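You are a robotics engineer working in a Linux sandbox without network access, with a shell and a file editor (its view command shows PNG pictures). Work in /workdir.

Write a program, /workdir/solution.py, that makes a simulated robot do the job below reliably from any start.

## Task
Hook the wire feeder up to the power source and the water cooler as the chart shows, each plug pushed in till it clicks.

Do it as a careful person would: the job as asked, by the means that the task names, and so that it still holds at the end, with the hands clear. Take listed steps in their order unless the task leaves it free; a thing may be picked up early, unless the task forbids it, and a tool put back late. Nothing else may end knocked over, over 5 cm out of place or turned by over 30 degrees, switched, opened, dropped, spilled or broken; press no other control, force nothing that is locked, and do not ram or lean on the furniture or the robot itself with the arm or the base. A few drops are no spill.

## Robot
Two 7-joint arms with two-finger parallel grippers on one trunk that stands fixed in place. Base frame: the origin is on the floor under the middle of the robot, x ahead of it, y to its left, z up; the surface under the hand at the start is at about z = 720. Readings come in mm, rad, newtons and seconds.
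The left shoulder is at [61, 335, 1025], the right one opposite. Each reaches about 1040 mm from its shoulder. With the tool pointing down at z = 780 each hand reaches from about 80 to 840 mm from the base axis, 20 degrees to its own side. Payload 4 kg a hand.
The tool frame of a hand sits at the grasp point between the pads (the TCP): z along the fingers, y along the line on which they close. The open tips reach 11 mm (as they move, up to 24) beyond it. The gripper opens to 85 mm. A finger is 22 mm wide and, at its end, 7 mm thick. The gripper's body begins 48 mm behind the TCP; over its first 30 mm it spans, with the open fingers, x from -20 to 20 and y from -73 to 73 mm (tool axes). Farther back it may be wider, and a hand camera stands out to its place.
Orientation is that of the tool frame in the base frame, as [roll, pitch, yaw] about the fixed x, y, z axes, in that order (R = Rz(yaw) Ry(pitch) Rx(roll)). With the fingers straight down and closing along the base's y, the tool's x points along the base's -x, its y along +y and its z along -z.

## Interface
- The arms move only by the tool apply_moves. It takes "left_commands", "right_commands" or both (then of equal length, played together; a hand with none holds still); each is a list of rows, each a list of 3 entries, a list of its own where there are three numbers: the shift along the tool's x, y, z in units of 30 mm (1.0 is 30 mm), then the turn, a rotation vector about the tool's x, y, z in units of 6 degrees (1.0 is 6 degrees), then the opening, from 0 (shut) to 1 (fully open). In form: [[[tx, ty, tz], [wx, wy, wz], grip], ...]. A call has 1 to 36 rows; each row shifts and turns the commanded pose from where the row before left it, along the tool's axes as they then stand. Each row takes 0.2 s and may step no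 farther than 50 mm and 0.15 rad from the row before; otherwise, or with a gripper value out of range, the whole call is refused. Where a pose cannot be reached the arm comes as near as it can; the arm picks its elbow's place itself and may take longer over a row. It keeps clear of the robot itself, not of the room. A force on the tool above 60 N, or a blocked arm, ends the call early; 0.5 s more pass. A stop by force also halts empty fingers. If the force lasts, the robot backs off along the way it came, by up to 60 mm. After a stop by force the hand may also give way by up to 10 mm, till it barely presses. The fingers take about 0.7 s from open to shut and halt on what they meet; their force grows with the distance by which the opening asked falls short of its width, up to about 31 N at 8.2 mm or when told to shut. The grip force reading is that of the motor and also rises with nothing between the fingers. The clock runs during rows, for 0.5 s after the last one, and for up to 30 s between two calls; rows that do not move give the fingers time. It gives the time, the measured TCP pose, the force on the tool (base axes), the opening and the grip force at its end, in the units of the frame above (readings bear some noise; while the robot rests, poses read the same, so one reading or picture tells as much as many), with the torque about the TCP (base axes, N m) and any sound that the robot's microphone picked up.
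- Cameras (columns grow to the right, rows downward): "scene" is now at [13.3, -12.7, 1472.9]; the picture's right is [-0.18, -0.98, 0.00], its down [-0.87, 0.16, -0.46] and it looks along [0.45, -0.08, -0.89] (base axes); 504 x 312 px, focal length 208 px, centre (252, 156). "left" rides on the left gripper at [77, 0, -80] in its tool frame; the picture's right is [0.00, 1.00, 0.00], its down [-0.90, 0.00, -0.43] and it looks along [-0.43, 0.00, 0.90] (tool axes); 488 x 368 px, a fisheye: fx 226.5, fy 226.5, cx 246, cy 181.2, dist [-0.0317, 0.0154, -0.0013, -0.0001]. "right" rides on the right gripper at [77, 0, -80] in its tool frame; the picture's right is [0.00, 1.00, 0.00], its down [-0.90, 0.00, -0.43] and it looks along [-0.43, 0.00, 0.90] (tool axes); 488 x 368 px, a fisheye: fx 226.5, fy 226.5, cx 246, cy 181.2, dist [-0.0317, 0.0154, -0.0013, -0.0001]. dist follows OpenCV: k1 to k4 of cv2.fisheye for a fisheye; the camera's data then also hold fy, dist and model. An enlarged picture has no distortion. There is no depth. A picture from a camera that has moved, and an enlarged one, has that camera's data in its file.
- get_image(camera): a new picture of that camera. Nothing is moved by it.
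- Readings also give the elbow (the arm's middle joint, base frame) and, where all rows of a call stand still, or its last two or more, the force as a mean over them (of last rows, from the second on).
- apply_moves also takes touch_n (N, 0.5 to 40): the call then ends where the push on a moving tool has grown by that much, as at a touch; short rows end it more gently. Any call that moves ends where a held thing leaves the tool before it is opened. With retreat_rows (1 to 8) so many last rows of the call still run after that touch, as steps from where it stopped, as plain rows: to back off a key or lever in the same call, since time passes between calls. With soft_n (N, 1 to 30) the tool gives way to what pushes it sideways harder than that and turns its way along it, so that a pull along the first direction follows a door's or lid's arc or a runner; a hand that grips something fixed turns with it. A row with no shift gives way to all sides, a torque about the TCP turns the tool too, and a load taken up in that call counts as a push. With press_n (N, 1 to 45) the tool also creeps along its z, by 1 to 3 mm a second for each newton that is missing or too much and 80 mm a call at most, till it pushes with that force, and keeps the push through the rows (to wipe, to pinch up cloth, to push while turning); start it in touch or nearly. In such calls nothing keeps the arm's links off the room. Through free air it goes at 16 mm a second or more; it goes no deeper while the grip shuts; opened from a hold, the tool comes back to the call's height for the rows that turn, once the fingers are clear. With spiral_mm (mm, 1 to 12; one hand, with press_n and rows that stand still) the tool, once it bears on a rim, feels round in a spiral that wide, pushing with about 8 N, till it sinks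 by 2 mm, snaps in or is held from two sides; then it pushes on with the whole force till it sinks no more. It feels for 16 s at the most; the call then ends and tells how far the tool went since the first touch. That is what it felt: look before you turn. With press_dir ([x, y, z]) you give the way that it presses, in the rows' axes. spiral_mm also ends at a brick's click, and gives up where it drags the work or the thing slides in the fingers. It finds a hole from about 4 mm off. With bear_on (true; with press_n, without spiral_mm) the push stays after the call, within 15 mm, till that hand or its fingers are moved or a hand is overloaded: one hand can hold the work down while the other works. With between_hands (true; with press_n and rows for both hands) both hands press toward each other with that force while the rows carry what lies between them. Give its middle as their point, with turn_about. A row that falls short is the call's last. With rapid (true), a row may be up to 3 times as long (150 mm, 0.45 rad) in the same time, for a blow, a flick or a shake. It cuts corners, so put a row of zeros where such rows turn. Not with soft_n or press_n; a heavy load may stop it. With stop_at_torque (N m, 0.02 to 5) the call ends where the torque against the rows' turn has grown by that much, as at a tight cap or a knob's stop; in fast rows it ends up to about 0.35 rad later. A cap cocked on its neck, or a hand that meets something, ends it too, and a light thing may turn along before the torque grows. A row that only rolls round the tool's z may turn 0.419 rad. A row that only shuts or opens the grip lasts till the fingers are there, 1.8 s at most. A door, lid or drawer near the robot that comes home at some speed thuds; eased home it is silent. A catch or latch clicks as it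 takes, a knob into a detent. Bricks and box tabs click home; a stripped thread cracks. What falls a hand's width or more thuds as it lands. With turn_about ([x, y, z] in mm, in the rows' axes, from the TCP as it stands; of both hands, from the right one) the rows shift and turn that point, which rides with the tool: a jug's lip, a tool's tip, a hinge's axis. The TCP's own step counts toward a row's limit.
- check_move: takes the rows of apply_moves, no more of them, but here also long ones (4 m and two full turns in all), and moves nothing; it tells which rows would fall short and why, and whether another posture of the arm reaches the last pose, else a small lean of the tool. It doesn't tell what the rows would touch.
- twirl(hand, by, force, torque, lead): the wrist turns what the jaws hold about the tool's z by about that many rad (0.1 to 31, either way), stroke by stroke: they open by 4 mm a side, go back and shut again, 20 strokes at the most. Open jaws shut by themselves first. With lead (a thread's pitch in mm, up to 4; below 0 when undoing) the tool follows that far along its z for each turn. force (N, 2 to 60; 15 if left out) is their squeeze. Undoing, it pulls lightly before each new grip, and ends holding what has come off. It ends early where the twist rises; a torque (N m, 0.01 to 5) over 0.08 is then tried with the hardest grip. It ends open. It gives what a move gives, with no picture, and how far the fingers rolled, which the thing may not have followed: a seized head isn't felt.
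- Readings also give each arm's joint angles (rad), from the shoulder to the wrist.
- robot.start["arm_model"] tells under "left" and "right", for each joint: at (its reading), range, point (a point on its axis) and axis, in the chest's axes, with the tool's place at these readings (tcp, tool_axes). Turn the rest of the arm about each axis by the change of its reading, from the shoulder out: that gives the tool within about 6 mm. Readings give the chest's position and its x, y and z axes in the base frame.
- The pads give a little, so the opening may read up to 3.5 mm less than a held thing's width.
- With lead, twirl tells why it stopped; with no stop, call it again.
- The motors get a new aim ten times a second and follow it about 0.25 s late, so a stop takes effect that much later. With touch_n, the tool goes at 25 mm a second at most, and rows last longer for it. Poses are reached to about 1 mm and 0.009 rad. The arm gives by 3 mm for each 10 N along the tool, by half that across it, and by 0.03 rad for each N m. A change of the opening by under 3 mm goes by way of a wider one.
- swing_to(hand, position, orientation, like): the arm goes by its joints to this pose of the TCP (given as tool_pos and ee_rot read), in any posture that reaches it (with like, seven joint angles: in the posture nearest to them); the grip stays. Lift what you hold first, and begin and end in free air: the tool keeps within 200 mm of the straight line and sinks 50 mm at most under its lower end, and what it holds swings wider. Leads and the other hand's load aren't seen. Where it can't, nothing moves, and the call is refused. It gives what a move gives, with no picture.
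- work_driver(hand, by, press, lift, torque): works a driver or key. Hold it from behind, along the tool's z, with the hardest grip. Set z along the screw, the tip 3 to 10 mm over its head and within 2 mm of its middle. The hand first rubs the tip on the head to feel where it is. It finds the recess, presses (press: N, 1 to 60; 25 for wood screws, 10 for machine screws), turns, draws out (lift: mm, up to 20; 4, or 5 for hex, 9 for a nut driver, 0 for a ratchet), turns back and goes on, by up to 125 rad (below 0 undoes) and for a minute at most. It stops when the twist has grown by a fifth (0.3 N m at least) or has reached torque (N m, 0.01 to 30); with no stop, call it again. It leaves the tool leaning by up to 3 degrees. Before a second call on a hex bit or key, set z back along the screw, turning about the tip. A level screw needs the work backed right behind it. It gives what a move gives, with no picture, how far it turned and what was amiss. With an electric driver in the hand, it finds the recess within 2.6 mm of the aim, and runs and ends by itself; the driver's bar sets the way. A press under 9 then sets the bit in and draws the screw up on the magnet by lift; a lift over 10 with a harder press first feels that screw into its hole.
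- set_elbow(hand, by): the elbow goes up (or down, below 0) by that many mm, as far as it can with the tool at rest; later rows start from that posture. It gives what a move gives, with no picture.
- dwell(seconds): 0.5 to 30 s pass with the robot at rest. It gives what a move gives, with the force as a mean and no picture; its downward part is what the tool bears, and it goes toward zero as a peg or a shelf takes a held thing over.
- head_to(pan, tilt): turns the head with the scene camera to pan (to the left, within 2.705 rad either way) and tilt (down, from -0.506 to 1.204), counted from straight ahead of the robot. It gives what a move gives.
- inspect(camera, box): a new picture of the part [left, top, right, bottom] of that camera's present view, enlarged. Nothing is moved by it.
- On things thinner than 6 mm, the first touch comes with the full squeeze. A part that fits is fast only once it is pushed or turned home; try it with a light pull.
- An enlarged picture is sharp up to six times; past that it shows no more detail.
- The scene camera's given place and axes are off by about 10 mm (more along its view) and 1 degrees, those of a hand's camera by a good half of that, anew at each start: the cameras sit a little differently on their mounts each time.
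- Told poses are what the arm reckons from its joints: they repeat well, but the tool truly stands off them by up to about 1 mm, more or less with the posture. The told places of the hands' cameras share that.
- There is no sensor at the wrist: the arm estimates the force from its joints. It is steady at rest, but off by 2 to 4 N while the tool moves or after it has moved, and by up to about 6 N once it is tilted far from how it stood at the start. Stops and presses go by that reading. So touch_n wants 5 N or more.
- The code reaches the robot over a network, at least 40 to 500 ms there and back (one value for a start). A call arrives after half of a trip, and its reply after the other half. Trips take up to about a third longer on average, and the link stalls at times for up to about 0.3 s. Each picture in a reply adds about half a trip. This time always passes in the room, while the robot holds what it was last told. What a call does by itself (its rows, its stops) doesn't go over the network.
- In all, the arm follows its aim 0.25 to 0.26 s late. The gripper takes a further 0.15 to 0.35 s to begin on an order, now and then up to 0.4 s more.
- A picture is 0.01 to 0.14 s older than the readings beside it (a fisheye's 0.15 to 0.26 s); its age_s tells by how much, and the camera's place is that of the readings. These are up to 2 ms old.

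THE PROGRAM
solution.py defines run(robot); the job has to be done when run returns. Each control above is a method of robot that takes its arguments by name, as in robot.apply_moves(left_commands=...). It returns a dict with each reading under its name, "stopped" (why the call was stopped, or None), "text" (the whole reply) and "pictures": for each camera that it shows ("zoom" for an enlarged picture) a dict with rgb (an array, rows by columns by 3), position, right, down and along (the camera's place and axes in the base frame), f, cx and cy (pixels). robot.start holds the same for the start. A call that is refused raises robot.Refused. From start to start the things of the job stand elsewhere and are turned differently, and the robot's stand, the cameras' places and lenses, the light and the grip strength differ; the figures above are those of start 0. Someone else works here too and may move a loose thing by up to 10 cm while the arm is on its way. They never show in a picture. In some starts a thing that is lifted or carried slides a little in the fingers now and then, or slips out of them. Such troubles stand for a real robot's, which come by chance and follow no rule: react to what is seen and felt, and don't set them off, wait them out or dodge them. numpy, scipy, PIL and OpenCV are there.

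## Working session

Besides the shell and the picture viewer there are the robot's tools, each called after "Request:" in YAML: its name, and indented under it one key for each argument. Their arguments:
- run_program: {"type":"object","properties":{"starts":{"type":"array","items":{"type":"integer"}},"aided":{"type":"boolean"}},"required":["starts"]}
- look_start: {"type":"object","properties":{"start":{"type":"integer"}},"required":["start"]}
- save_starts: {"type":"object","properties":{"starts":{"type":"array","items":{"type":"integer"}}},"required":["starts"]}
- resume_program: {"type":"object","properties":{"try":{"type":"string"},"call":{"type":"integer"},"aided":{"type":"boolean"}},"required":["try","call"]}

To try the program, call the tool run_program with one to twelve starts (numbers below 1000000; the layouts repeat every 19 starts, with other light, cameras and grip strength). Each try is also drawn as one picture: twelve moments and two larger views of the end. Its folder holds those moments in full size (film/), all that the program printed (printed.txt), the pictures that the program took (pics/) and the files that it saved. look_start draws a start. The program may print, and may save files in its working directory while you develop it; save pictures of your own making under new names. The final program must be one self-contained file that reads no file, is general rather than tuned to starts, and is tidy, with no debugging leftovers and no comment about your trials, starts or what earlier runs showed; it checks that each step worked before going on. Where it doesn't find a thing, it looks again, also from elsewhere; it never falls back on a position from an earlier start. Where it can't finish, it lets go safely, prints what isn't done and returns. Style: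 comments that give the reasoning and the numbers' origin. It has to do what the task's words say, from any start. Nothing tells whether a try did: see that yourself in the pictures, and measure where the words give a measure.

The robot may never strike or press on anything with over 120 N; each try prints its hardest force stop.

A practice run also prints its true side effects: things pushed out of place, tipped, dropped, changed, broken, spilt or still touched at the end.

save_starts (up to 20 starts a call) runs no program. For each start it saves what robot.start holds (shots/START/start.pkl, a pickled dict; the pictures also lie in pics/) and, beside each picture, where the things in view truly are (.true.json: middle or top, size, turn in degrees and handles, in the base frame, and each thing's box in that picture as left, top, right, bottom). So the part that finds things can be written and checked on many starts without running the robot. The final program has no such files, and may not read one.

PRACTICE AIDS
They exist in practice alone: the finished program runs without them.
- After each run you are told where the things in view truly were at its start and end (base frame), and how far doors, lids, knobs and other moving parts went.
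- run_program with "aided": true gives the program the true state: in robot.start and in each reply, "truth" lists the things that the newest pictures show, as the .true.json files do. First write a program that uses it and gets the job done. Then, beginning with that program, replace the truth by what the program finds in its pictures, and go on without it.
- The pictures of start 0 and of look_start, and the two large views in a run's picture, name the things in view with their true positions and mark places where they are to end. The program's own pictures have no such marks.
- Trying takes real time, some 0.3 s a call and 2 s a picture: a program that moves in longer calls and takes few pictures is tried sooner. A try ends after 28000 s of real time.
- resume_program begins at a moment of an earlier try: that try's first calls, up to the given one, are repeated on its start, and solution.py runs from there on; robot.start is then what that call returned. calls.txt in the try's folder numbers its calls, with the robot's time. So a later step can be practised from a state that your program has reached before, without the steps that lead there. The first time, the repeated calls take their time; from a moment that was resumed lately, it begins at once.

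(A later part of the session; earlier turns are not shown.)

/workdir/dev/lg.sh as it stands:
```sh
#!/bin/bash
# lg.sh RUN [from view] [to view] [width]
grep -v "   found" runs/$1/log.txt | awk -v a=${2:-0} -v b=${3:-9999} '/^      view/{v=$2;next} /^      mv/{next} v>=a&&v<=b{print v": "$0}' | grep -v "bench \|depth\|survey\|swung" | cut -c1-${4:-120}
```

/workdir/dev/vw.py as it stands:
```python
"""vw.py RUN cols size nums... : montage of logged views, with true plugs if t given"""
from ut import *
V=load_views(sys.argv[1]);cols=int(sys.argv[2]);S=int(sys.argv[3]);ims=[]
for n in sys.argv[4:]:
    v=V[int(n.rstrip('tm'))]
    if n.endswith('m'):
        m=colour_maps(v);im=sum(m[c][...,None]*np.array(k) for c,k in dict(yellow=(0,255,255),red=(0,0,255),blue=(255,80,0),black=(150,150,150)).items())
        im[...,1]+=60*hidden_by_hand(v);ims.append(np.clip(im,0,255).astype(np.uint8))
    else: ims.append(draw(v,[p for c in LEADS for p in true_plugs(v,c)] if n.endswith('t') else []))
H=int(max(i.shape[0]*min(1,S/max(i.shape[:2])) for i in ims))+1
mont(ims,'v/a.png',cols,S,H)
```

Request:
run_program:
  starts: [213,229,109,64,244,202,200,239,207,203,217,208]
  aided: true

```text
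start 213: the program ran to its end; ended at 431 s after 243 calls; force stops 0; side effects: none; picture: runs/019_start213/film.png
truly, at the start (base frame, mm): black power lead middle [409.0, 239.0, 725.0]; black power lead plug middle [529.0, 399.0, 731.0], turned -87.0 degrees; black power lead plug middle [548.0, 95.0, 731.0], turned -87.0 degrees; yellow control lead middle [496.0, 253.0, 724.0]; yellow control lead plug middle [555.0, 349.0, 730.0], turned -75.0 degrees; yellow control lead plug middle [595.0, 199.0, 730.0], turned -75.0 degrees; blue hose middle [371.0, -96.0, 722.0]; blue hose plug middle [492.0, -255.0, 729.0], turned -93.0 degrees; blue hose plug middle [508.0, 49.0, 729.0], turned -93.0 degrees; red hose middle [509.0, -96.0, 725.0]; red hose plug middle [587.0, -178.0, 729.0], turned -93.0 degrees; red hose plug middle [595.0, -23.0, 729.0], turned -93.0 degrees; hook-up chart middle [842.0, 45.0, 960.0], turned -93.0 degrees
truly, at the end (base frame, mm): black power lead middle [517.0, 242.0, 747.0]; black power lead plug middle [644.0, 395.0, 769.0], turned -90.0 degrees; black power lead plug middle [644.0, 90.0, 770.0], turned -90.0 degrees; yellow control lead middle [562.0, 237.0, 764.0]; yellow control lead plug middle [644.0, 315.0, 771.0], turned -90.0 degrees; yellow control lead plug middle [644.0, 160.0, 770.0], turned -90.0 degrees; blue hose middle [518.0, -133.0, 744.0]; blue hose plug middle [644.0, -285.0, 770.0], turned -90.0 degrees; blue hose plug middle [644.0, 20.0, 770.0], turned -90.0 degrees; red hose middle [562.0, -127.0, 765.0]; red hose plug middle [644.0, -205.0, 770.0], turned -90.0 degrees; red hose plug middle [644.0, -50.0, 770.0], turned -90.0 degrees
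All eight plugs are clicked in.

start 229: the program ran to its end; ended at 400 s after 246 calls; force stops 0; side effects: none; picture: runs/019_start229/film.png
truly, at the start (base frame, mm): black power lead middle [401.0, 228.0, 725.0]; black power lead plug middle [518.0, 390.0, 731.0], turned -85.0 degrees; black power lead plug middle [543.0, 86.0, 731.0], turned -85.0 degrees; yellow control lead middle [461.0, 255.0, 724.0]; yellow control lead plug middle [563.0, 303.0, 730.0], turned -108.0 degrees; yellow control lead plug middle [514.0, 156.0, 730.0], turned -108.0 degrees; blue hose middle [409.0, -173.0, 724.0]; blue hose plug middle [560.0, -304.0, 729.0], turned -81.0 degrees; blue hose plug middle [514.0, -2.0, 729.0], turned -81.0 degrees; red hose middle [421.0, -123.0, 725.0]; red hose plug middle [498.0, -205.0, 729.0], turned -94.0 degrees; red hose plug middle [508.0, -51.0, 729.0], turned -94.0 degrees; hook-up chart middle [764.0, 37.0, 960.0], turned -89.0 degrees
truly, at the end (base frame, mm): black power lead middle [467.0, 242.0, 745.0]; black power lead plug middle [594.0, 395.0, 769.0], turned -90.0 degrees; black power lead plug middle [594.0, 90.0, 769.0], turned -90.0 degrees; yellow control lead middle [511.0, 237.0, 766.0]; yellow control lead plug middle [594.0, 315.0, 770.0], turned -90.0 degrees; yellow control lead plug middle [594.0, 160.0, 771.0], turned -90.0 degrees; blue hose middle [468.0, -133.0, 744.0]; blue hose plug middle [595.0, -285.0, 770.0], turned -90.0 degrees; blue hose plug middle [594.0, 20.0, 769.0], turned -90.0 degrees; red hose middle [512.0, -127.0, 765.0]; red hose plug middle [594.0, -205.0, 770.0], turned -90.0 degrees; red hose plug middle [594.0, -50.0, 770.0], turned -90.0 degrees
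All eight plugs are clicked in.

start 109: the program ran to its end; ended at 461 s after 243 calls; force stops 0; side effects: none; picture: runs/019_start109/film.png
truly, at the start (base frame, mm): black power lead middle [351.0, 236.0, 727.0]; black power lead plug middle [484.0, 396.0, 731.0], turned -87.0 degrees; black power lead plug middle [476.0, 90.0, 731.0], turned -85.0 degrees; yellow control lead middle [335.0, 141.0, 724.0]; yellow control lead plug middle [432.0, 197.0, 730.0], turned -103.0 degrees; yellow control lead plug middle [398.0, 45.0, 730.0], turned -106.0 degrees; blue hose middle [378.0, -137.0, 724.0]; blue hose plug middle [496.0, -300.0, 729.0], turned -95.0 degrees; blue hose plug middle [520.0, 4.0, 729.0], turned -95.0 degrees; red hose middle [409.0, -157.0, 725.0]; red hose plug middle [495.0, -230.0, 729.0], turned -87.0 degrees; red hose plug middle [487.0, -75.0, 729.0], turned -87.0 degrees; hook-up chart middle [770.0, 45.0, 960.0], turned -94.0 degrees
truly, at the end (base frame, mm): black power lead middle [485.0, 253.0, 760.0]; black power lead plug middle [594.0, 396.0, 770.0], turned -91.0 degrees; black power lead plug middle [594.0, 90.0, 770.0], turned -90.0 degrees; yellow control lead middle [511.0, 236.0, 763.0]; yellow control lead plug middle [594.0, 315.0, 770.0], turned -90.0 degrees; yellow control lead plug middle [594.0, 160.0, 771.0], turned -90.0 degrees; blue hose middle [468.0, -133.0, 744.0]; blue hose plug middle [594.0, -285.0, 770.0], turned -90.0 degrees; blue hose plug middle [594.0, 20.0, 770.0], turned -90.0 degrees; red hose middle [512.0, -127.0, 765.0]; red hose plug middle [594.0, -205.0, 770.0], turned -90.0 degrees; red hose plug middle [594.0, -50.0, 770.0], turned -90.0 degrees
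All eight plugs are clicked in.

start 64: the program ran to its end; ended at 607 s after 324 calls; force stops 0; side effects: none; picture: runs/019_start64/film.png
truly, at the start (base frame, mm): black power lead middle [440.0, 181.0, 725.0]; black power lead plug middle [579.0, 325.0, 731.0], turned -93.0 degrees; black power lead plug middle [561.0, 21.0, 731.0], turned -93.0 degrees; yellow control lead middle [541.0, 86.0, 724.0]; yellow control lead plug middle [587.0, 184.0, 730.0], turned -65.0 degrees; yellow control lead plug middle [651.0, 43.0, 730.0], turned -66.0 degrees; blue hose middle [469.0, -130.0, 724.0]; blue hose plug middle [541.0, -310.0, 729.0], turned -106.0 degrees; blue hose plug middle [645.0, -30.0, 729.0], turned -108.0 degrees; red hose middle [613.0, -129.0, 725.0]; red hose plug middle [578.0, -230.0, 729.0], turned -155.0 degrees; red hose plug middle [701.0, -186.0, 729.0], turned -170.0 degrees; hook-up chart middle [888.0, 10.0, 960.0], turned -93.0 degrees
truly, at the end (base frame, mm): black power lead middle [567.0, 192.0, 747.0]; black power lead plug middle [695.0, 345.0, 770.0], turned -90.0 degrees; black power lead plug middle [694.0, 40.0, 769.0], turned -90.0 degrees; yellow control lead middle [612.0, 194.0, 766.0]; yellow control lead plug middle [694.0, 265.0, 771.0], turned -90.0 degrees; yellow control lead plug middle [694.0, 110.0, 770.0], turned -90.0 degrees; blue hose middle [569.0, -185.0, 740.0]; blue hose plug middle [694.0, -335.0, 770.0], turned -90.0 degrees; blue hose plug middle [694.0, -30.0, 770.0], turned -90.0 degrees; red hose middle [613.0, -178.0, 768.0]; red hose plug middle [694.0, -256.0, 770.0], turned -89.0 degrees; red hose plug middle [694.0, -100.0, 769.0], turned -90.0 degrees
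Setback: a blue plug isn't seen.
Setback: the blue plug keeps sliding in the fingers.
Setback: a blue plug isn't seen.
All eight plugs are clicked in.

start 244: the program ran to its end; ended at 408 s after 236 calls; force stops 0; side effects: none; picture: runs/019_start244/film.png
truly, at the start (base frame, mm): black power lead middle [346.0, 155.0, 725.0]; black power lead plug middle [512.0, 266.0, 731.0], turned -106.0 degrees; black power lead plug middle [429.0, -27.0, 731.0], turned -106.0 degrees; yellow control lead middle [396.0, 123.0, 724.0]; yellow control lead plug middle [489.0, 188.0, 730.0], turned -98.0 degrees; yellow control lead plug middle [466.0, 34.0, 730.0], turned -98.0 degrees; blue hose middle [292.0, -274.0, 724.0]; blue hose plug middle [451.0, -395.0, 729.0], turned -78.0 degrees; blue hose plug middle [386.0, -97.0, 729.0], turned -78.0 degrees; red hose middle [335.0, -232.0, 725.0]; red hose plug middle [417.0, -309.0, 729.0], turned -90.0 degrees; red hose plug middle [416.0, -154.0, 729.0], turned -90.0 degrees; hook-up chart middle [730.0, -40.0, 960.0], turned -87.0 degrees
truly, at the end (base frame, mm): black power lead middle [417.0, 143.0, 745.0]; black power lead plug middle [544.0, 295.0, 769.0], turned -90.0 degrees; black power lead plug middle [544.0, -10.0, 769.0], turned -90.0 degrees; yellow control lead middle [461.0, 137.0, 766.0]; yellow control lead plug middle [544.0, 215.0, 770.0], turned -90.0 degrees; yellow control lead plug middle [544.0, 60.0, 771.0], turned -90.0 degrees; blue hose middle [418.0, -233.0, 744.0]; blue hose plug middle [545.0, -385.0, 770.0], turned -90.0 degrees; blue hose plug middle [544.0, -80.0, 770.0], turned -90.0 degrees; red hose middle [463.0, -227.0, 764.0]; red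 hose plug middle [545.0, -305.0, 770.0], turned -90.0 degrees; red hose plug middle [544.0, -149.0, 770.0], turned -91.0 degrees
All eight plugs are clicked in.

start 202: the program ran to its end; ended at 414 s after 240 calls; force stops 0; side effects: none; picture: runs/019_start202/film.png
truly, at the start (base frame, mm): black power lead middle [518.0, 257.0, 727.0]; black power lead plug middle [641.0, 418.0, 731.0], turned -86.0 degrees; black power lead plug middle [653.0, 114.0, 731.0], turned -86.0 degrees; yellow control lead middle [503.0, 281.0, 724.0]; yellow control lead plug middle [604.0, 332.0, 730.0], turned -107.0 degrees; yellow control lead plug middle [561.0, 183.0, 730.0], turned -107.0 degrees; blue hose middle [482.0, -93.0, 724.0]; blue hose plug middle [609.0, -248.0, 729.0], turned -91.0 degrees; blue hose plug middle [615.0, 57.0, 729.0], turned -91.0 degrees; red hose middle [556.0, -139.0, 725.0]; red hose plug middle [664.0, -170.0, 729.0], turned -62.0 degrees; red hose plug middle [593.0, -33.0, 729.0], turned -63.0 degrees
truly, at the end (base frame, mm): black power lead middle [568.0, 242.0, 746.0]; black power lead plug middle [694.0, 395.0, 770.0], turned -90.0 degrees; black power lead plug middle [694.0, 90.0, 770.0], turned -90.0 degrees; yellow control lead middle [612.0, 237.0, 765.0]; yellow control lead plug middle [694.0, 315.0, 770.0], turned -90.0 degrees; yellow control lead plug middle [694.0, 160.0, 770.0], turned -90.0 degrees; blue hose middle [567.0, -133.0, 746.0]; blue hose plug middle [694.0, -285.0, 770.0], turned -90.0 degrees; blue hose plug middle [694.0, 20.0, 770.0], turned -90.0 degrees; red hose middle [612.0, -127.0, 766.0]; red hose plug middle [695.0, -205.0, 770.0], turned -90.0 degrees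; red hose plug middle [694.0, -50.0, 770.0], turned -90.0 degrees
All eight plugs are clicked in.

start 200: the program ran to its end; ended at 408 s after 244 calls; force stops 0; side effects: none; picture: runs/019_start200/film.png
truly, at the start (base frame, mm): black power lead middle [300.0, 156.0, 725.0]; black power lead plug middle [467.0, 265.0, 731.0], turned -107.0 degrees; black power lead plug middle [380.0, -27.0, 731.0], turned -107.0 degrees; yellow control lead middle [405.0, 20.0, 724.0]; yellow control lead plug middle [438.0, 128.0, 730.0], turned -61.0 degrees; yellow control lead plug middle [514.0, -7.0, 730.0], turned -60.0 degrees; blue hose middle [311.0, -276.0, 724.0]; blue hose plug middle [463.0, -406.0, 729.0], turned -81.0 degrees; blue hose plug middle [415.0, -104.0, 729.0], turned -81.0 degrees; red hose middle [403.0, -274.0, 725.0]; red hose plug middle [511.0, -307.0, 729.0], turned -64.0 degrees; red hose plug middle [442.0, -168.0, 729.0], turned -64.0 degrees; hook-up chart middle [724.0, -19.0, 960.0], turned -87.0 degrees
truly, at the end (base frame, mm): black power lead middle [417.0, 142.0, 745.0]; black power lead plug middle [544.0, 295.0, 769.0], turned -90.0 degrees; black power lead plug middle [544.0, -10.0, 769.0], turned -90.0 degrees; yellow control lead middle [462.0, 137.0, 766.0]; yellow control lead plug middle [544.0, 215.0, 770.0], turned -90.0 degrees; yellow control lead plug middle [544.0, 60.0, 771.0], turned -90.0 degrees; blue hose middle [418.0, -232.0, 743.0]; blue hose plug middle [544.0, -385.0, 770.0], turned -90.0 degrees; blue hose plug middle [544.0, -80.0, 770.0], turned -90.0 degrees; red hose middle [462.0, -227.0, 765.0]; red hose plug middle [545.0, -305.0, 770.0], turned -90.0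 degrees; red hose plug middle [544.0, -150.0, 770.0], turned -90.0 degrees
All eight plugs are clicked in.

start 239: the program ran to its end; ended at 439 s after 239 calls; force stops 0; side effects: none; picture: runs/019_start239/film.png
truly, at the start (base frame, mm): black power lead middle [293.0, 105.0, 725.0]; black power lead plug middle [421.0, 259.0, 731.0], turned -89.0 degrees; black power lead plug middle [424.0, -46.0, 731.0], turned -89.0 degrees; yellow control lead middle [429.0, 139.0, 724.0]; yellow control lead plug middle [512.0, 216.0, 730.0], turned -91.0 degrees; yellow control lead plug middle [510.0, 61.0, 730.0], turned -91.0 degrees; blue hose middle [295.0, -332.0, 724.0]; blue hose plug middle [476.0, -418.0, 729.0], turned -66.0 degrees; blue hose plug middle [350.0, -140.0, 729.0], turned -66.0 degrees; red hose middle [427.0, -204.0, 725.0]; red hose plug middle [487.0, -299.0, 729.0], turned -104.0 degrees; red hose plug middle [526.0, -149.0, 729.0], turned -104.0 degrees; hook-up chart middle [716.0, -71.0, 960.0], turned -89.0 degrees
truly, at the end (base frame, mm): black power lead middle [417.0, 93.0, 745.0]; black power lead plug middle [544.0, 245.0, 769.0], turned -90.0 degrees; black power lead plug middle [544.0, -60.0, 769.0], turned -90.0 degrees; yellow control lead middle [462.0, 88.0, 764.0]; yellow control lead plug middle [544.0, 165.0, 771.0], turned -90.0 degrees; yellow control lead plug middle [544.0, 10.0, 770.0], turned -90.0 degrees; blue hose middle [418.0, -282.0, 743.0]; blue hose plug middle [545.0, -435.0, 770.0], turned -90.0 degrees; blue hose plug middle [544.0, -130.0, 770.0], turned -90.0 degrees; red hose middle [462.0, -277.0, 766.0]; red hose plug middle [545.0, -355.0, 770.0], turned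 -90.0 degrees; red hose plug middle [545.0, -200.0, 770.0], turned -90.0 degrees
All eight plugs are clicked in.

start 207: the program ran to its end; ended at 440 s after 238 calls; force stops 0; side effects: none; picture: runs/019_start207/film.png
truly, at the start (base frame, mm): black power lead middle [326.0, 187.0, 725.0]; black power lead plug middle [465.0, 330.0, 731.0], turned -94.0 degrees; black power lead plug middle [444.0, 26.0, 731.0], turned -94.0 degrees; yellow control lead middle [358.0, 167.0, 724.0]; yellow control lead plug middle [440.0, 244.0, 730.0], turned -90.0 degrees; yellow control lead plug middle [440.0, 89.0, 730.0], turned -90.0 degrees; blue hose middle [347.0, -221.0, 724.0]; blue hose plug middle [503.0, -346.0, 729.0], turned -79.0 degrees; blue hose plug middle [445.0, -47.0, 729.0], turned -79.0 degrees; red hose middle [414.0, -201.0, 725.0]; red hose plug middle [509.0, -262.0, 729.0], turned -79.0 degrees; red hose plug middle [480.0, -110.0, 729.0], turned -79.0 degrees; hook-up chart middle [737.0, 5.0, 960.0], turned -89.0 degrees
truly, at the end (base frame, mm): black power lead middle [417.0, 192.0, 746.0]; black power lead plug middle [544.0, 345.0, 770.0], turned -90.0 degrees; black power lead plug middle [544.0, 40.0, 769.0], turned -90.0 degrees; yellow control lead middle [462.0, 187.0, 766.0]; yellow control lead plug middle [544.0, 265.0, 771.0], turned -90.0 degrees; yellow control lead plug middle [544.0, 110.0, 770.0], turned -90.0 degrees; blue hose middle [418.0, -183.0, 743.0]; blue hose plug middle [544.0, -335.0, 770.0], turned -90.0 degrees; blue hose plug middle [544.0, -30.0, 770.0], turned -90.0 degrees; red hose middle [462.0, -177.0, 765.0]; red hose plug middle [544.0, -255.0, 770.0], turned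 -90.0 degrees; red hose plug middle [544.0, -100.0, 770.0], turned -90.0 degrees
All eight plugs are clicked in.

start 203: the program ran to its end; ended at 426 s after 240 calls; force stops 0; side effects: none; picture: runs/019_start203/film.png
truly, at the start (base frame, mm): black power lead middle [343.0, 109.0, 725.0]; black power lead plug middle [467.0, 266.0, 731.0], turned -88.0 degrees; black power lead plug middle [478.0, -39.0, 731.0], turned -88.0 degrees; yellow control lead middle [353.0, 53.0, 724.0]; yellow control lead plug middle [381.0, 162.0, 730.0], turned -58.0 degrees; yellow control lead plug middle [464.0, 31.0, 730.0], turned -58.0 degrees; blue hose middle [371.0, -269.0, 724.0]; blue hose plug middle [529.0, -393.0, 729.0], turned -78.0 degrees; blue hose plug middle [467.0, -94.0, 729.0], turned -78.0 degrees; red hose middle [397.0, -278.0, 725.0]; red hose plug middle [507.0, -301.0, 729.0], turned -59.0 degrees; red hose plug middle [427.0, -169.0, 729.0], turned -59.0 degrees; hook-up chart middle [738.0, -21.0, 960.0], turned -92.0 degrees
truly, at the end (base frame, mm): black power lead middle [417.0, 142.0, 745.0]; black power lead plug middle [544.0, 295.0, 769.0], turned -90.0 degrees; black power lead plug middle [544.0, -10.0, 769.0], turned -90.0 degrees; yellow control lead middle [462.0, 137.0, 765.0]; yellow control lead plug middle [544.0, 215.0, 770.0], turned -90.0 degrees; yellow control lead plug middle [544.0, 60.0, 771.0], turned -90.0 degrees; blue hose middle [418.0, -232.0, 743.0]; blue hose plug middle [544.0, -385.0, 770.0], turned -90.0 degrees; blue hose plug middle [544.0, -80.0, 770.0], turned -90.0 degrees; red hose middle [462.0, -227.0, 766.0]; red hose plug middle [545.0, -305.0, 770.0],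 turned -90.0 degrees; red hose plug middle [545.0, -150.0, 770.0], turned -90.0 degrees
All eight plugs are clicked in.

start 217: the program ran to its end; ended at 543 s after 245 calls; force stops 0; side effects: none; picture: runs/019_start217/film.png
truly, at the start (base frame, mm): black power lead middle [481.0, 207.0, 725.0]; black power lead plug middle [573.0, 381.0, 731.0], turned -76.0 degrees; black power lead plug middle [645.0, 85.0, 731.0], turned -76.0 degrees; yellow control lead middle [560.0, 325.0, 724.0]; yellow control lead plug middle [674.0, 349.0, 730.0], turned -123.0 degrees; yellow control lead plug middle [589.0, 219.0, 730.0], turned -123.0 degrees; blue hose middle [384.0, -108.0, 714.0]; blue hose plug middle [523.0, -249.0, 730.0], turned -85.0 degrees; blue hose plug middle [501.0, 52.0, 730.0], turned -87.0 degrees; red hose middle [491.0, -71.0, 725.0]; red hose plug middle [555.0, -164.0, 729.0], turned -102.0 degrees; red hose plug middle [587.0, -12.0, 729.0], turned -102.0 degrees
truly, at the end (base frame, mm): black power lead middle [566.0, 247.0, 748.0]; black power lead plug middle [694.0, 395.0, 770.0], turned -90.0 degrees; black power lead plug middle [694.0, 90.0, 770.0], turned -90.0 degrees; yellow control lead middle [612.0, 233.0, 763.0]; yellow control lead plug middle [694.0, 315.0, 770.0], turned -90.0 degrees; yellow control lead plug middle [694.0, 160.0, 770.0], turned -90.0 degrees; blue hose middle [568.0, -132.0, 742.0]; blue hose plug middle [694.0, -285.0, 770.0], turned -90.0 degrees; blue hose plug middle [694.0, 20.0, 770.0], turned -90.0 degrees; red hose middle [612.0, -127.0, 765.0]; red hose plug middle [694.0, -205.0, 770.0], turned -90.0 degrees; red hose plug middle [695.0, -50.0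, 770.0], turned -90.0 degrees
All eight plugs are clicked in.

start 208: the program ran to its end; ended at 527 s after 234 calls; force stops 0; side effects: none; picture: runs/019_start208/film.png
truly, at the start (base frame, mm): black power lead middle [353.0, 196.0, 725.0]; black power lead plug middle [437.0, 362.0, 731.0], turned -72.0 degrees; black power lead plug middle [530.0, 72.0, 731.0], turned -73.0 degrees; yellow control lead middle [403.0, 183.0, 724.0]; yellow control lead plug middle [451.0, 285.0, 730.0], turned -69.0 degrees; yellow control lead plug middle [508.0, 141.0, 730.0], turned -69.0 degrees; blue hose middle [277.0, -89.0, 723.0]; blue hose plug middle [393.0, -252.0, 729.0], turned -95.0 degrees; blue hose plug middle [419.0, 52.0, 729.0], turned -95.0 degrees; red hose middle [383.0, -105.0, 725.0]; red hose plug middle [477.0, -168.0, 729.0], turned -80.0 degrees; red hose plug middle [451.0, -15.0, 729.0], turned -81.0 degrees; hook-up chart middle [739.0, 54.0, 960.0], turned -88.0 degrees
truly, at the end (base frame, mm): black power lead middle [415.0, 261.0, 747.0]; black power lead plug middle [544.0, 395.0, 770.0], turned -90.0 degrees; black power lead plug middle [544.0, 90.0, 770.0], turned -90.0 degrees; yellow control lead middle [461.0, 237.0, 767.0]; yellow control lead plug middle [544.0, 315.0, 771.0], turned -90.0 degrees; yellow control lead plug middle [544.0, 160.0, 771.0], turned -90.0 degrees; blue hose middle [418.0, -132.0, 743.0]; blue hose plug middle [544.0, -285.0, 770.0], turned -90.0 degrees; blue hose plug middle [544.0, 20.0, 769.0], turned -90.0 degrees; red hose middle [462.0, -127.0, 765.0]; red hose plug middle [544.0, -205.0, 770.0], turned -90.0 degrees; red hose plug middle [544.0, -50.0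, 770.0], turned -90.0 degrees
All eight plugs are clicked in.
```

```bash
cd /workdir; python3 dev/anom.py 019
```

```text
019_start109 held 0.71 8 gaps -0.7..0.3 spirals 3
019_start200 held 0.74 10 gaps -0.2..2.0 spirals 6
   v27 [yellow wire feeder] gap wire feeder yellow 1.29 0.89 ERR [ 0.4 -0.9 -0.5  0.   1. ]
   v39 [black wire feeder] gap wire feeder black 1.4 0.87 ERR [ 0.1  1.7  1.5  0.1 -1. ]
   v45 [black power source] gap power source black 1.8 0.86 ERR [-0.5  0.9  1.4  0.  -1. ]
   v68 [blue water cooler] held blue 0.74 [ 1.76  0.19 -3.23] 0.83 ERR [-2.5  0.1  4.6 -0.2 -2. ]
   v69 [blue water cooler] held blue 0.9 [ 3.26 -0.08 -3.36] 1.76 ERR [ 0.4  0.8  1.9 -0.5 -0.2]
   v76 [blue water cooler] gap wire feeder black 1.97 0.86 ERR [-0.5  0.1  1.5  0.1 -1. ]
   v77 [blue water cooler] gap wire feeder yellow 1.86 0.89 ERR [-0.2  0.9 -0.5 -0.   1. ]
   v78 [blue water cooler] gap power source yellow 1.85 0.87 ERR [-0.5 -0.2  0.5  0.1 -0. ]
   v79 [blue water cooler] gap power source black 1.91 0.86 ERR [-0.6  1.2  1.5 -0.1 -1. ]
019_start202 held 0.72 8 gaps -2.0..1.6 spirals 2
   v57 [red water cooler] gap water cooler red 1.57 0.91 ERR [-2.8 -0.5  0.5  0.1 -0. ]
   v61 [blue wire feeder] grasp [604.7   49.44 750.48] [-1.04  5.73 14.32] 34.48 6.06 11
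   v70 [blue water cooler] gap wire feeder blue -1.21 0.91 ERR [ 0.2 -0.8  0.5  0.1 -0. ]
   v71 [blue water cooler] gap wire feeder red -1.99 0.91 ERR [ 1.  -1.   0.4 -0.3  0. ]
019_start203 held 0.74 9 gaps -1.2..0.6 spirals 4
019_start207 held 0.84 8 gaps -0.3..0.7 spirals 3
019_start208 held 0.69 8 gaps -0.6..0.8 spirals 5
019_start213 held 0.77 8 gaps -0.6..1.1 spirals 2
019_start217 held 0.81 8 gaps -0.5..0.4 spirals 4
019_start229 held 0.75 10 gaps -0.9..2.0 spirals 5
   v28 [yellow wire feeder] gap wire feeder yellow 1.59 0.91 ERR [-1.1 -2.5 -0.4 -0.4  1. ]
   v46 [black power source] gap power source black 1.62 0.86 ERR [-1.  -2.8  1.6 -0.  -1. ]
   v65 [blue wire feeder] gap wire feeder blue 2.02 0.91 ERR [-2.9  0.4 -0.2  0.2 -1. ]
019_start239 held 0.72 8 gaps -0.9..0.6 spirals 3
019_start244 held 0.62 8 gaps -0.6..1.4 spirals 4
   v76 [blue water cooler] gap power source yellow 1.4 0.89 ERR [-0.9  2.  -0.4 -0.6  1. ]
   v77 [blue water cooler] gap power source black 1.41 0.86 ERR [-0.5  1.9  0.5 -0.4 -1. ]
019_start64 held 0.61 14 gaps -0.5..2.1 spirals 4
   v49 [black power source] cable grasp [ 658.63 -100.15  746.06] [-24.03   5.73   0.  ] 24.0 3.42
   v52 [black power source] cable grasp [482.89 -89.1  746.06] [63.26  5.73  0.  ] 24.0 3.42
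   v61 [red water cooler] TROUBLE a blue plug isn't seen
   v70 [red wire feeder] cable grasp [610.23 -33.8  746.06] [-21.84   5.73   0.  ] 24.0 3.42
   v74 [blue wire feeder] grasp [589.53 -97.32 748.66] [-16.62  25.78   0.  ] 34.48 8.98 6
   v75 [blue wire feeder] held blue 0.72 [-1.4  -1.64 -2.46] -18.05 ERR [ 0.9 -0.6 -2.8  0.9 -8. ]
   v76 [blue wire feeder] held blue 0.65 [ 1.46 -0.54  3.73] 8.9 ERR [ 2.9 -1.4  0.1  2.1  0.6]
   v77 [blue wire feeder] held blue 0.7 [-0.94  0.08 -4.74] -10.88 ERR [ 2.5 -1.3 -3.6  0.3 -9.6]
   v78 [blue wire feeder] held blue 0.61 [ 0.65 -0.03 -3.71] -11.12 ERR [  4.5  -1.6  -6.7   1.  -21.1]
   v78 [blue wire feeder] TROUBLE the blue plug keeps sliding in the fingers
   v78 [blue wire feeder] mv 480s r [570.  -29.7 754.9] [ 0.6 56.9 -0.3] F [-1.   1.7  2.6] w 18.8 {'touch_n': 6} stopped in row 9 (right hand): the force on the tool changed by as much as was ask
   v82 [blue wire feeder] grasp [590.39 -38.56 750.48] [-5.84  5.73 14.32] 34.48 6.26 40
   v85 [blue wire feeder] gap wire feeder blue 1.27 0.89 ERR [-0.5 -0.8  0.2  0.  -0. ]
   v88 [blue wire feeder] TROUBLE a blue plug isn't seen
   v96 [blue water cooler] gap wire feeder red 2.08 0.91 ERR [-1.3 -2.   1.2  0.2 -2. ]
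```

```bash
cd /workdir; bash dev/lg.sh 019_start64 46 92 190 | grep -v "found \(yellow\|black\)" | head -170
```

```text
46:    gap power source black 0.36 0.86 ERR [-0.5 -0.5  0.1 -0.   0. ]
49:    cable grasp [ 658.63 -100.15  746.06] [-24.03   5.73   0.  ] 24.0 3.42
52:    cable grasp [482.89 -89.1  746.06] [63.26  5.73  0.  ] 24.0 3.42
55:    choose [('red', 'wire ', False, {'blue'}), ('red', 'water', False, set()), ('blue', 'wire ', False, set()), ('blue', 'water', False, set())]
55: connect red water cooler
56:    close red 0.95 1.0 [ 529.48 -261.08  729.19] [-48.17   0.07] ERR [ 1.2 -1.8  0.2 -0.2  0.1]
56:    grasp [ 528.26 -259.71  747.22] [-48.17   5.8    0.  ] 34.48 0.0 40
57:    held red 0.91 [-1.63 -2.01  0.18] 0.01 ERR [-0.2 -1.3  0.4  0.   0.2]
58:    gap water cooler red -0.47 0.91 ERR [ 0.8 -2.2  0.1  0.   0. ]
61: TROUBLE a blue plug isn't seen
64:    choose [('red', 'wire ', False, {'blue'}), ('blue', 'wire ', False, set()), ('blue', 'water', False, set())]
64: connect red wire feeder
65:    close red 0.84 1.0 [ 687.97 -134.62  729.6 ] [-18.95  -0.06] ERR [ 2.4 -0.9 -0.4  0.1 -0.1]
65:    grasp [ 676.25 -130.6   748.35] [-18.95  16.04   0.  ] 34.48 2.97 22
66:    held red 0.86 [-2.4  -1.61  0.7 ] -0.08 ERR [-0.9 -2.   0.3 -0.3  0. ]
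67:    gap wire feeder red 0.11 0.91 ERR [-0.3 -2.8  0.2  0.1 -0. ]
70:    cable grasp [610.23 -33.8  746.06] [-21.84   5.73   0.  ] 24.0 3.42
73:    choose [('blue', 'wire ', False, set()), ('blue', 'water', False, set())]
73: connect blue wire feeder
74:    close blue 0.72 0.9709356 [ 609.87 -103.39  729.5 ] [-16.62  -0.25] ERR [ 1.5 -2.  -1.5  0.4  4.7]
74:    grasp [589.53 -97.32 748.66] [-16.62  25.78   0.  ] 34.48 8.98 6
75:    held blue 0.72 [-1.4  -1.64 -2.46] -18.05 ERR [ 0.9 -0.6 -2.8  0.9 -8. ]
76:    held blue 0.65 [ 1.46 -0.54  3.73] 8.9 ERR [ 2.9 -1.4  0.1  2.1  0.6]
77:    held blue 0.7 [-0.94  0.08 -4.74] -10.88 ERR [ 2.5 -1.3 -3.6  0.3 -9.6]
78:    held blue 0.61 [ 0.65 -0.03 -3.71] -11.12 ERR [  4.5  -1.6  -6.7   1.  -21.1]
78: TROUBLE the blue plug keeps sliding in the fingers
81:    choose [('blue', 'wire ', False, set()), ('blue', 'water', False, set())]
81: connect blue wire feeder
82:    close blue 0.92 1.0 [599.99 -34.13 729.53] [-5.84 -0.01] ERR [ 1.1 -1.  -1.5 -0.8  6. ]
82:    grasp [590.39 -38.56 750.48] [-5.84  5.73 14.32] 34.48 6.26 40
83:    held blue 0.86 [-2.19 -1.91  2.29] -5.51 ERR [-0.2 -2.  -0.6 -0.9 -0.3]
84:    held blue 0.86 [0.06 0.23 0.8 ] -0.11 ERR [ 0.  -1.6  0.4  0.1 -0. ]
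85:    gap wire feeder blue 1.27 0.89 ERR [-0.5 -0.8  0.2  0.  -0. ]
88: TROUBLE a blue plug isn't seen
91:    choose [('blue', 'water', False, set())]
91: connect blue water cooler
92:    close blue 0.94 1.0 [ 524.21 -358.18  729.27] [-26.22  -0.04] ERR [ 0.3 -2.3  0.3 -0.2 -0. ]
92:    grasp [ 522.6  -357.39  747.21] [-26.22   5.73   0.  ] 34.48 0.0 40
```

```bash
cd /workdir; python3 dev/vw.py 019_start64 3 500 47 50 53 59 60 61 68 72 73
```

```text
(no output)
```

View /workdir/v/a.png

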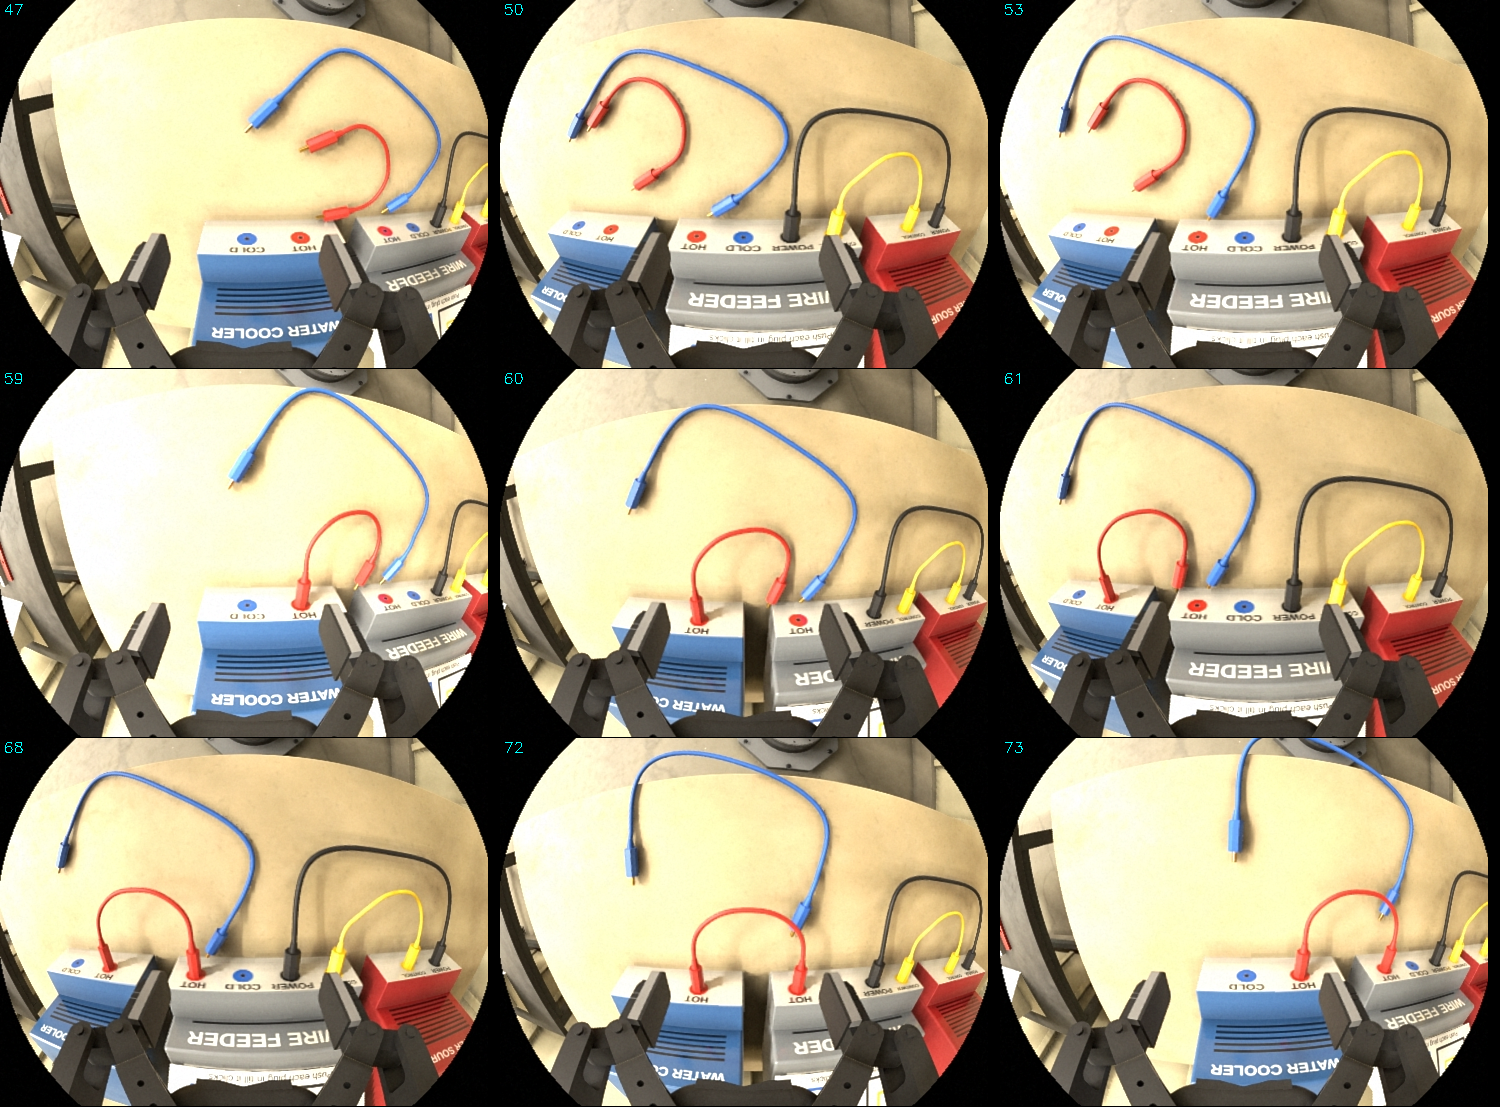

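```bash
cd /workdir; cat dev/lg.sh; awk '/view 58$/,/view 91$/' runs/019_start64/log.txt | grep -v "found \(yellow\|black\)" | cut -c1-200 | grep -v "mv " | head -90
```

```text
#!/bin/bash
# lg.sh RUN [from view] [to view] [width]
grep -v "   found" runs/$1/log.txt | awk -v a=${2:-0} -v b=${3:-9999} '/^      view/{v=$2;next} /^      mv/{next} v>=a&&v<=b{print v": "$0}' | grep -v "bench \|depth\|survey\|swung" | cut -c1-${4:-120}
      view 58
   gap water cooler red -0.47 0.91 ERR [ 0.8 -2.2  0.1  0.   0. ]
      view 59
      view 60
      view 61
bench right [('power source', 'black'), ('power source', 'yellow'), ('water cooler', 'red'), ('wire feeder', 'black'), ('wire feeder', 'yellow')]
   found red 1.23 0.84 [ 687.51 -135.85  729.61] [-19.27  -0.05] ERR [ 2.4 -2.2 -0.4 -0.3 -0.1]
   found red 1.15 0.64 [ 699.01 -257.48  770.29] [-0.06  0.86] ERR [ 5.  -2.5  0.2 -0.1  0.9]
   found red 0.63 0.43 [ 666.29 -256.32  776.84] [174.98  23.99] ERR [ 27.9   3.7  -5.  175.   24. ]
   found red 0.64 0.35 [ 660.22 -123.18  729.56] [149.94  -0.02] ERR [ 27.2   4.4  -0.4 168.9  -0. ]
   found blue 0.97 0.66 [ 522.8  -345.7   729.33] [-29.89  -0.12] ERR [ 0.7 -1.6  0.3  1.1 -0.1]
TROUBLE a blue plug isn't seen
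      view 62
      view 63
      view 64
bench right [('power source', 'black'), ('power source', 'yellow'), ('water cooler', 'red'), ('wire feeder', 'black'), ('wire feeder', 'yellow')]
   found red 1.25 0.85 [ 687.19 -136.25  729.58] [-20.04  -0.14] ERR [ 2.2 -2.6 -0.4 -1.  -0.1]
   found red 1.14 0.65 [ 696.18 -259.17  772.67] [-2.43  4.18] ERR [ 2.5 -4.1  2.5 -2.4  4.2]
   found red 0.65 0.39 [ 666.03 -262.98  771.54] [-167.62   -3.66] ERR [  28.9    1.8    3.4 -167.6   -3.7]
   found red 0.64 0.36 [ 660.88 -123.93  729.6 ] [150.52  -0.15] ERR [ 26.3   4.5  -0.3 169.5  -0.1]
   found blue 0.98 0.71 [681.1  -74.37 729.63] [-32.91  -0.19] ERR [ 1.4 -1.9 -1.4 -2.9  5.8]
   found blue 0.96 0.63 [ 522.64 -346.41  729.56] [-31.43   0.06] ERR [ 0.9 -2.2  0.6 -0.4  0.1]
   choose [('red', 'wire ', False, {'blue'}), ('blue', 'wire ', False, set()), ('blue', 'water', False, set())]
connect red wire feeder
      view 65
   close red 0.84 1.0 [ 687.97 -134.62  729.6 ] [-18.95  -0.06] ERR [ 2.4 -0.9 -0.4  0.1 -0.1]
   grasp [ 676.25 -130.6   748.35] [-18.95  16.04   0.  ] 34.48 2.97 22
      view 66
   held red 0.86 [-2.4  -1.61  0.7 ] -0.08 ERR [-0.9 -2.   0.3 -0.3  0. ]
   depth 5.0
   depth 12.97 True
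      view 67
   gap wire feeder red 0.11 0.91 ERR [-0.3 -2.8  0.2  0.1 -0. ]
      view 68
      view 69
      view 70
bench right [('power source', 'black'), ('power source', 'yellow'), ('water cooler', 'red'), ('wire feeder', 'black'), ('wire feeder', 'red'), ('wire feeder', 'yellow')]
   found red 1.17 0.65 [ 699.58 -258.62  768.77] [-1.62  1.95] ERR [ 5.6 -3.5 -1.4 -1.6  2. ]
   found red 1.15 0.63 [ 697.98 -103.07  770.35] [-2.13  6.94] ERR [ 3.1 -3.  -0.  -2.1  6.9]
   found red 0.69 0.39 [670.35 -98.66 766.82] [166.28  -4.45] ERR [ 24.4   4.6  -1.2 166.3  -4.4]
   found blue 0.93 0.74 [ 523.34 -346.14  729.42] [-30.9   -0.08] ERR [ 1.4 -1.7  0.4  0.1 -0.1]
   found blue 0.88 0.54 [682.13 -74.69 729.6 ] [-32.76  -0.23] ERR [ 2.4 -1.6 -1.4 -2.8  5.8]
   cable grasp [610.23 -33.8  746.06] [-21.84   5.73   0.  ] 24.0 3.42
      view 71
      view 72
      view 73
bench right [('power source', 'black'), ('power source', 'yellow'), ('water cooler', 'red'), ('wire feeder', 'black'), ('wire feeder', 'red'), ('wire feeder', 'yellow')]
   found red 1.18 0.65 [ 700.39 -258.62  768.37] [-1.39  1.22] ERR [ 6.4 -3.5 -1.8 -1.4  1.2]
   found red 1.17 0.65 [ 699.17 -102.78  769.47] [-1.19  4.1 ] ERR [ 5.2 -2.7 -0.9 -1.2  4.1]
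   found red 0.67 0.41 [669.4  -99.54 767.1 ] [167.71  -4.75] ERR [ 24.3   4.8  -0.9 167.7  -4.7]
   found blue 1.0 0.71 [ 610.09 -104.47  729.48] [-15.91  -0.12] ERR [ 2.  -3.  -1.5  1.1  4.9]
   found blue 0.97 0.62 [ 522.62 -354.27  729.39] [-1.99  0.07] ERR [-0.3 -3.3  0.4  1.   0.1]
   choose [('blue', 'wire ', False, set()), ('blue', 'water', False, set())]
connect blue wire feeder
      view 74
   close blue 0.72 0.9709356 [ 609.87 -103.39  729.5 ] [-16.62  -0.25] ERR [ 1.5 -2.  -1.5  0.4  4.7]
   grasp [589.53 -97.32 748.66] [-16.62  25.78   0.  ] 34.48 8.98 6
      view 75
   held blue 0.72 [-1.4  -1.64 -2.46] -18.05 ERR [ 0.9 -0.6 -2.8  0.9 -8. ]
      view 76
   held blue 0.65 [ 1.46 -0.54  3.73] 8.9 ERR [ 2.9 -1.4  0.1  2.1  0.6]
      view 77
   held blue 0.7 [-0.94  0.08 -4.74] -10.88 ERR [ 2.5 -1.3 -3.6  0.3 -9.6]
      view 78
   held blue 0.61 [ 0.65 -0.03 -3.71] -11.12 ERR [  4.5  -1.6  -6.7   1.  -21.1]
TROUBLE the blue plug keeps sliding in the fingers
      view 79
      view 80
      view 81
bench right [('power source', 'black'), ('power source', 'yellow'), ('water cooler', 'red'), ('wire feeder', 'black'), ('wire feeder', 'red'), ('wire feeder', 'yellow')]
   found red 1.17 0.65 [ 697.61 -259.26  771.49] [-1.05  4.16] ERR [ 3.8 -3.2  1.2 -2.   4.2]
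   found red 1.13 0.64 [ 698.82 -102.99  769.78] [-0.73  7.81] ERR [ 4.9 -2.9  0.1 -0.7  5.8]
   found red 0.71 0.36 [ 666.29 -263.91  769.98] [-166.46   -4.46] ERR [  28.7    1.2    2.2 -167.5   -4.5]
   found red 0.64 0.41 [ 668.71 -105.83  765.75] [-169.18   -6.73] ERR [  26.1    1.    -0.2 -169.2   -8.7]
   found blue 1.16 0.68 [600.04 -35.6  729.67] [-7.75 -0.28] ERR [ 1.4 -2.4 -1.3 -2.7  5.7]
   found blue 1.11 0.68 [ 523.47 -354.84  729.71] [-11.09   0.06] ERR [-0.2 -1.9  0.7 -0.1  0.1]
   found blue 0.63 0.32 [ 497.28 -354.1   729.48] [-178.35    0.03] ERR [  26.7    0.3    0.5 -167.4    0. ]
   choose [('blue', 'wire ', False, set()), ('blue', 'water', False, set())]
connect blue wire feeder
      view 82
   close blue 0.92 1.0 [599.99 -34.13 729.53] [-5.84 -0.01] ERR [ 1.1 -1.  -1.5 -0.8  6. ]
   grasp [590.39 -38.56 750.48] [-5.84  5.73 14.32] 34.48 6.26 40
      view 83
   held blue 0.86 [-2.19 -1.91  2.29] -5.51 ERR [-0.2 -2.  -0.6 -0.9 -0.3]
      view 84
   held blue 0.86 [0.06 0.23 0.8 ] -0.11 ERR [ 0.  -1.6  0.4  0.1 -0. ]
   depth 0.43
   depth 13.89 True
      view 85
   gap wire feeder blue 1.27 0.89 ERR [-0.5 -0.8  0.2  0.  -0. ]
```

```bash
cd /workdir; cat dev/m_shots.py; python3 dev/vw.py 019_start64 2 700 75m 76m 77m 78m; cp v/a.png v/b.png; python3 dev/m_shots.py 019_start64:59 019_start64:86 019_start64:88; cat dev/t_cols.py
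```

```text
from ut import *
ims=[];ms=[]
for a in sys.argv[1:]:
    if ':' in a:
        run,n=a.split(':');v=load_views(run)[int(n)]
    else:
        v=View(pickle.load(open(f'shots/{a[:-1]}/start.pkl','rb'))['pictures'][dict(l='left',r='right')[a[-1]]])
    m=colour_maps(v);im=sum(m[c][...,None]*np.array(k) for c,k in dict(yellow=(0,255,255),red=(0,0,255),blue=(255,80,0),black=(150,150,150)).items())
    ims.append(draw(v,[]));ms.append(np.clip(im,0,255).astype(np.uint8))
h=max(i.shape[0]*min(1,400/max(i.shape[:2])) for i in ims)
mont(ims+ms,'v/a.png',len(ims),400,int(h)+1)
from ut import *
import glob
def rel(view):
    rgb = cv2.GaussianBlur(view.rgb, (0, 0), 0.7) + 3.0
    r, g, b = rgb[::3, ::3].reshape(-1, 3).T
    tan = (g / r > 0.70) & (g / r < 0.97) & (b / r > 0.42) & (b / r < 0.80) & (r > 0.4 * np.percentile(r, 95))
    pixels = np.c_[r, g, b][tan] if tan.sum() > 200 else np.percentile(r, 90) * np.array([[1, 0.83, 0.6]])
    bench = np.median(pixels / pixels[:, :1], axis=0) * np.percentile(pixels[:, 0], 65)
    return rgb/bench,bench
D={}
for d in sorted(glob.glob('runs/01[2-9]_start*')):
    run=d.split('/')[-1];V=load_views(run);first={};v=0
    for l in open(d+'/log.txt'):
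        s=l.split()
        if s and s[0]=='view':v=int(s[1])
        if s and s[0]=='bench':first.setdefault(s[1],v)
    o=''
    for side,n in first.items():
        for c in [c for c,l in LEADS.items() if l.hand==side]:
            S=[];M=[];B=[]
            for k in (n-2,n-1,n):
                v=V[k];R,bench=rel(v);m=colour_maps(v)[c]
                for p in true_plugs(v,c):
                    if np.linalg.norm(p.middle-v.pos)>420:continue
                    mask=np.zeros(R.shape[:2],np.uint8)
                    uv=v.project(p.place(prism(p.radius-2,-18,18,8)))
                    cv2.fillConvexPoly(mask,cv2.convexHull((uv-0.5).round().astype(np.int32)),1)
                    mask=cv2.erode(mask,np.ones((3,3),np.uint8))
                    S.append(R[mask>0]);M.append(m[mask>0])
                xs,ys=np.arange(-230,-10,5.)+v.machines['wire feeder'].middle[0],np.arange(-400,400,5.)
                uv=v.project(level_grid(xs,ys,720.));ok=v.shows(uv)&(v.sample(uv,hidden_by_hand(v))<.5)
                B.append(v.sample(uv,R.astype(np.float32))[ok])
            S=np.vstack(S);M=np.concatenate(M);D[run,c]=(S,np.vstack(B),bench)
            o+=f' {c} {np.mean(M):.2f}'
        o+=f' {bench.round()}'
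    print(run,o)
pickle.dump(D,open('v/cols.pkl','wb'))
```

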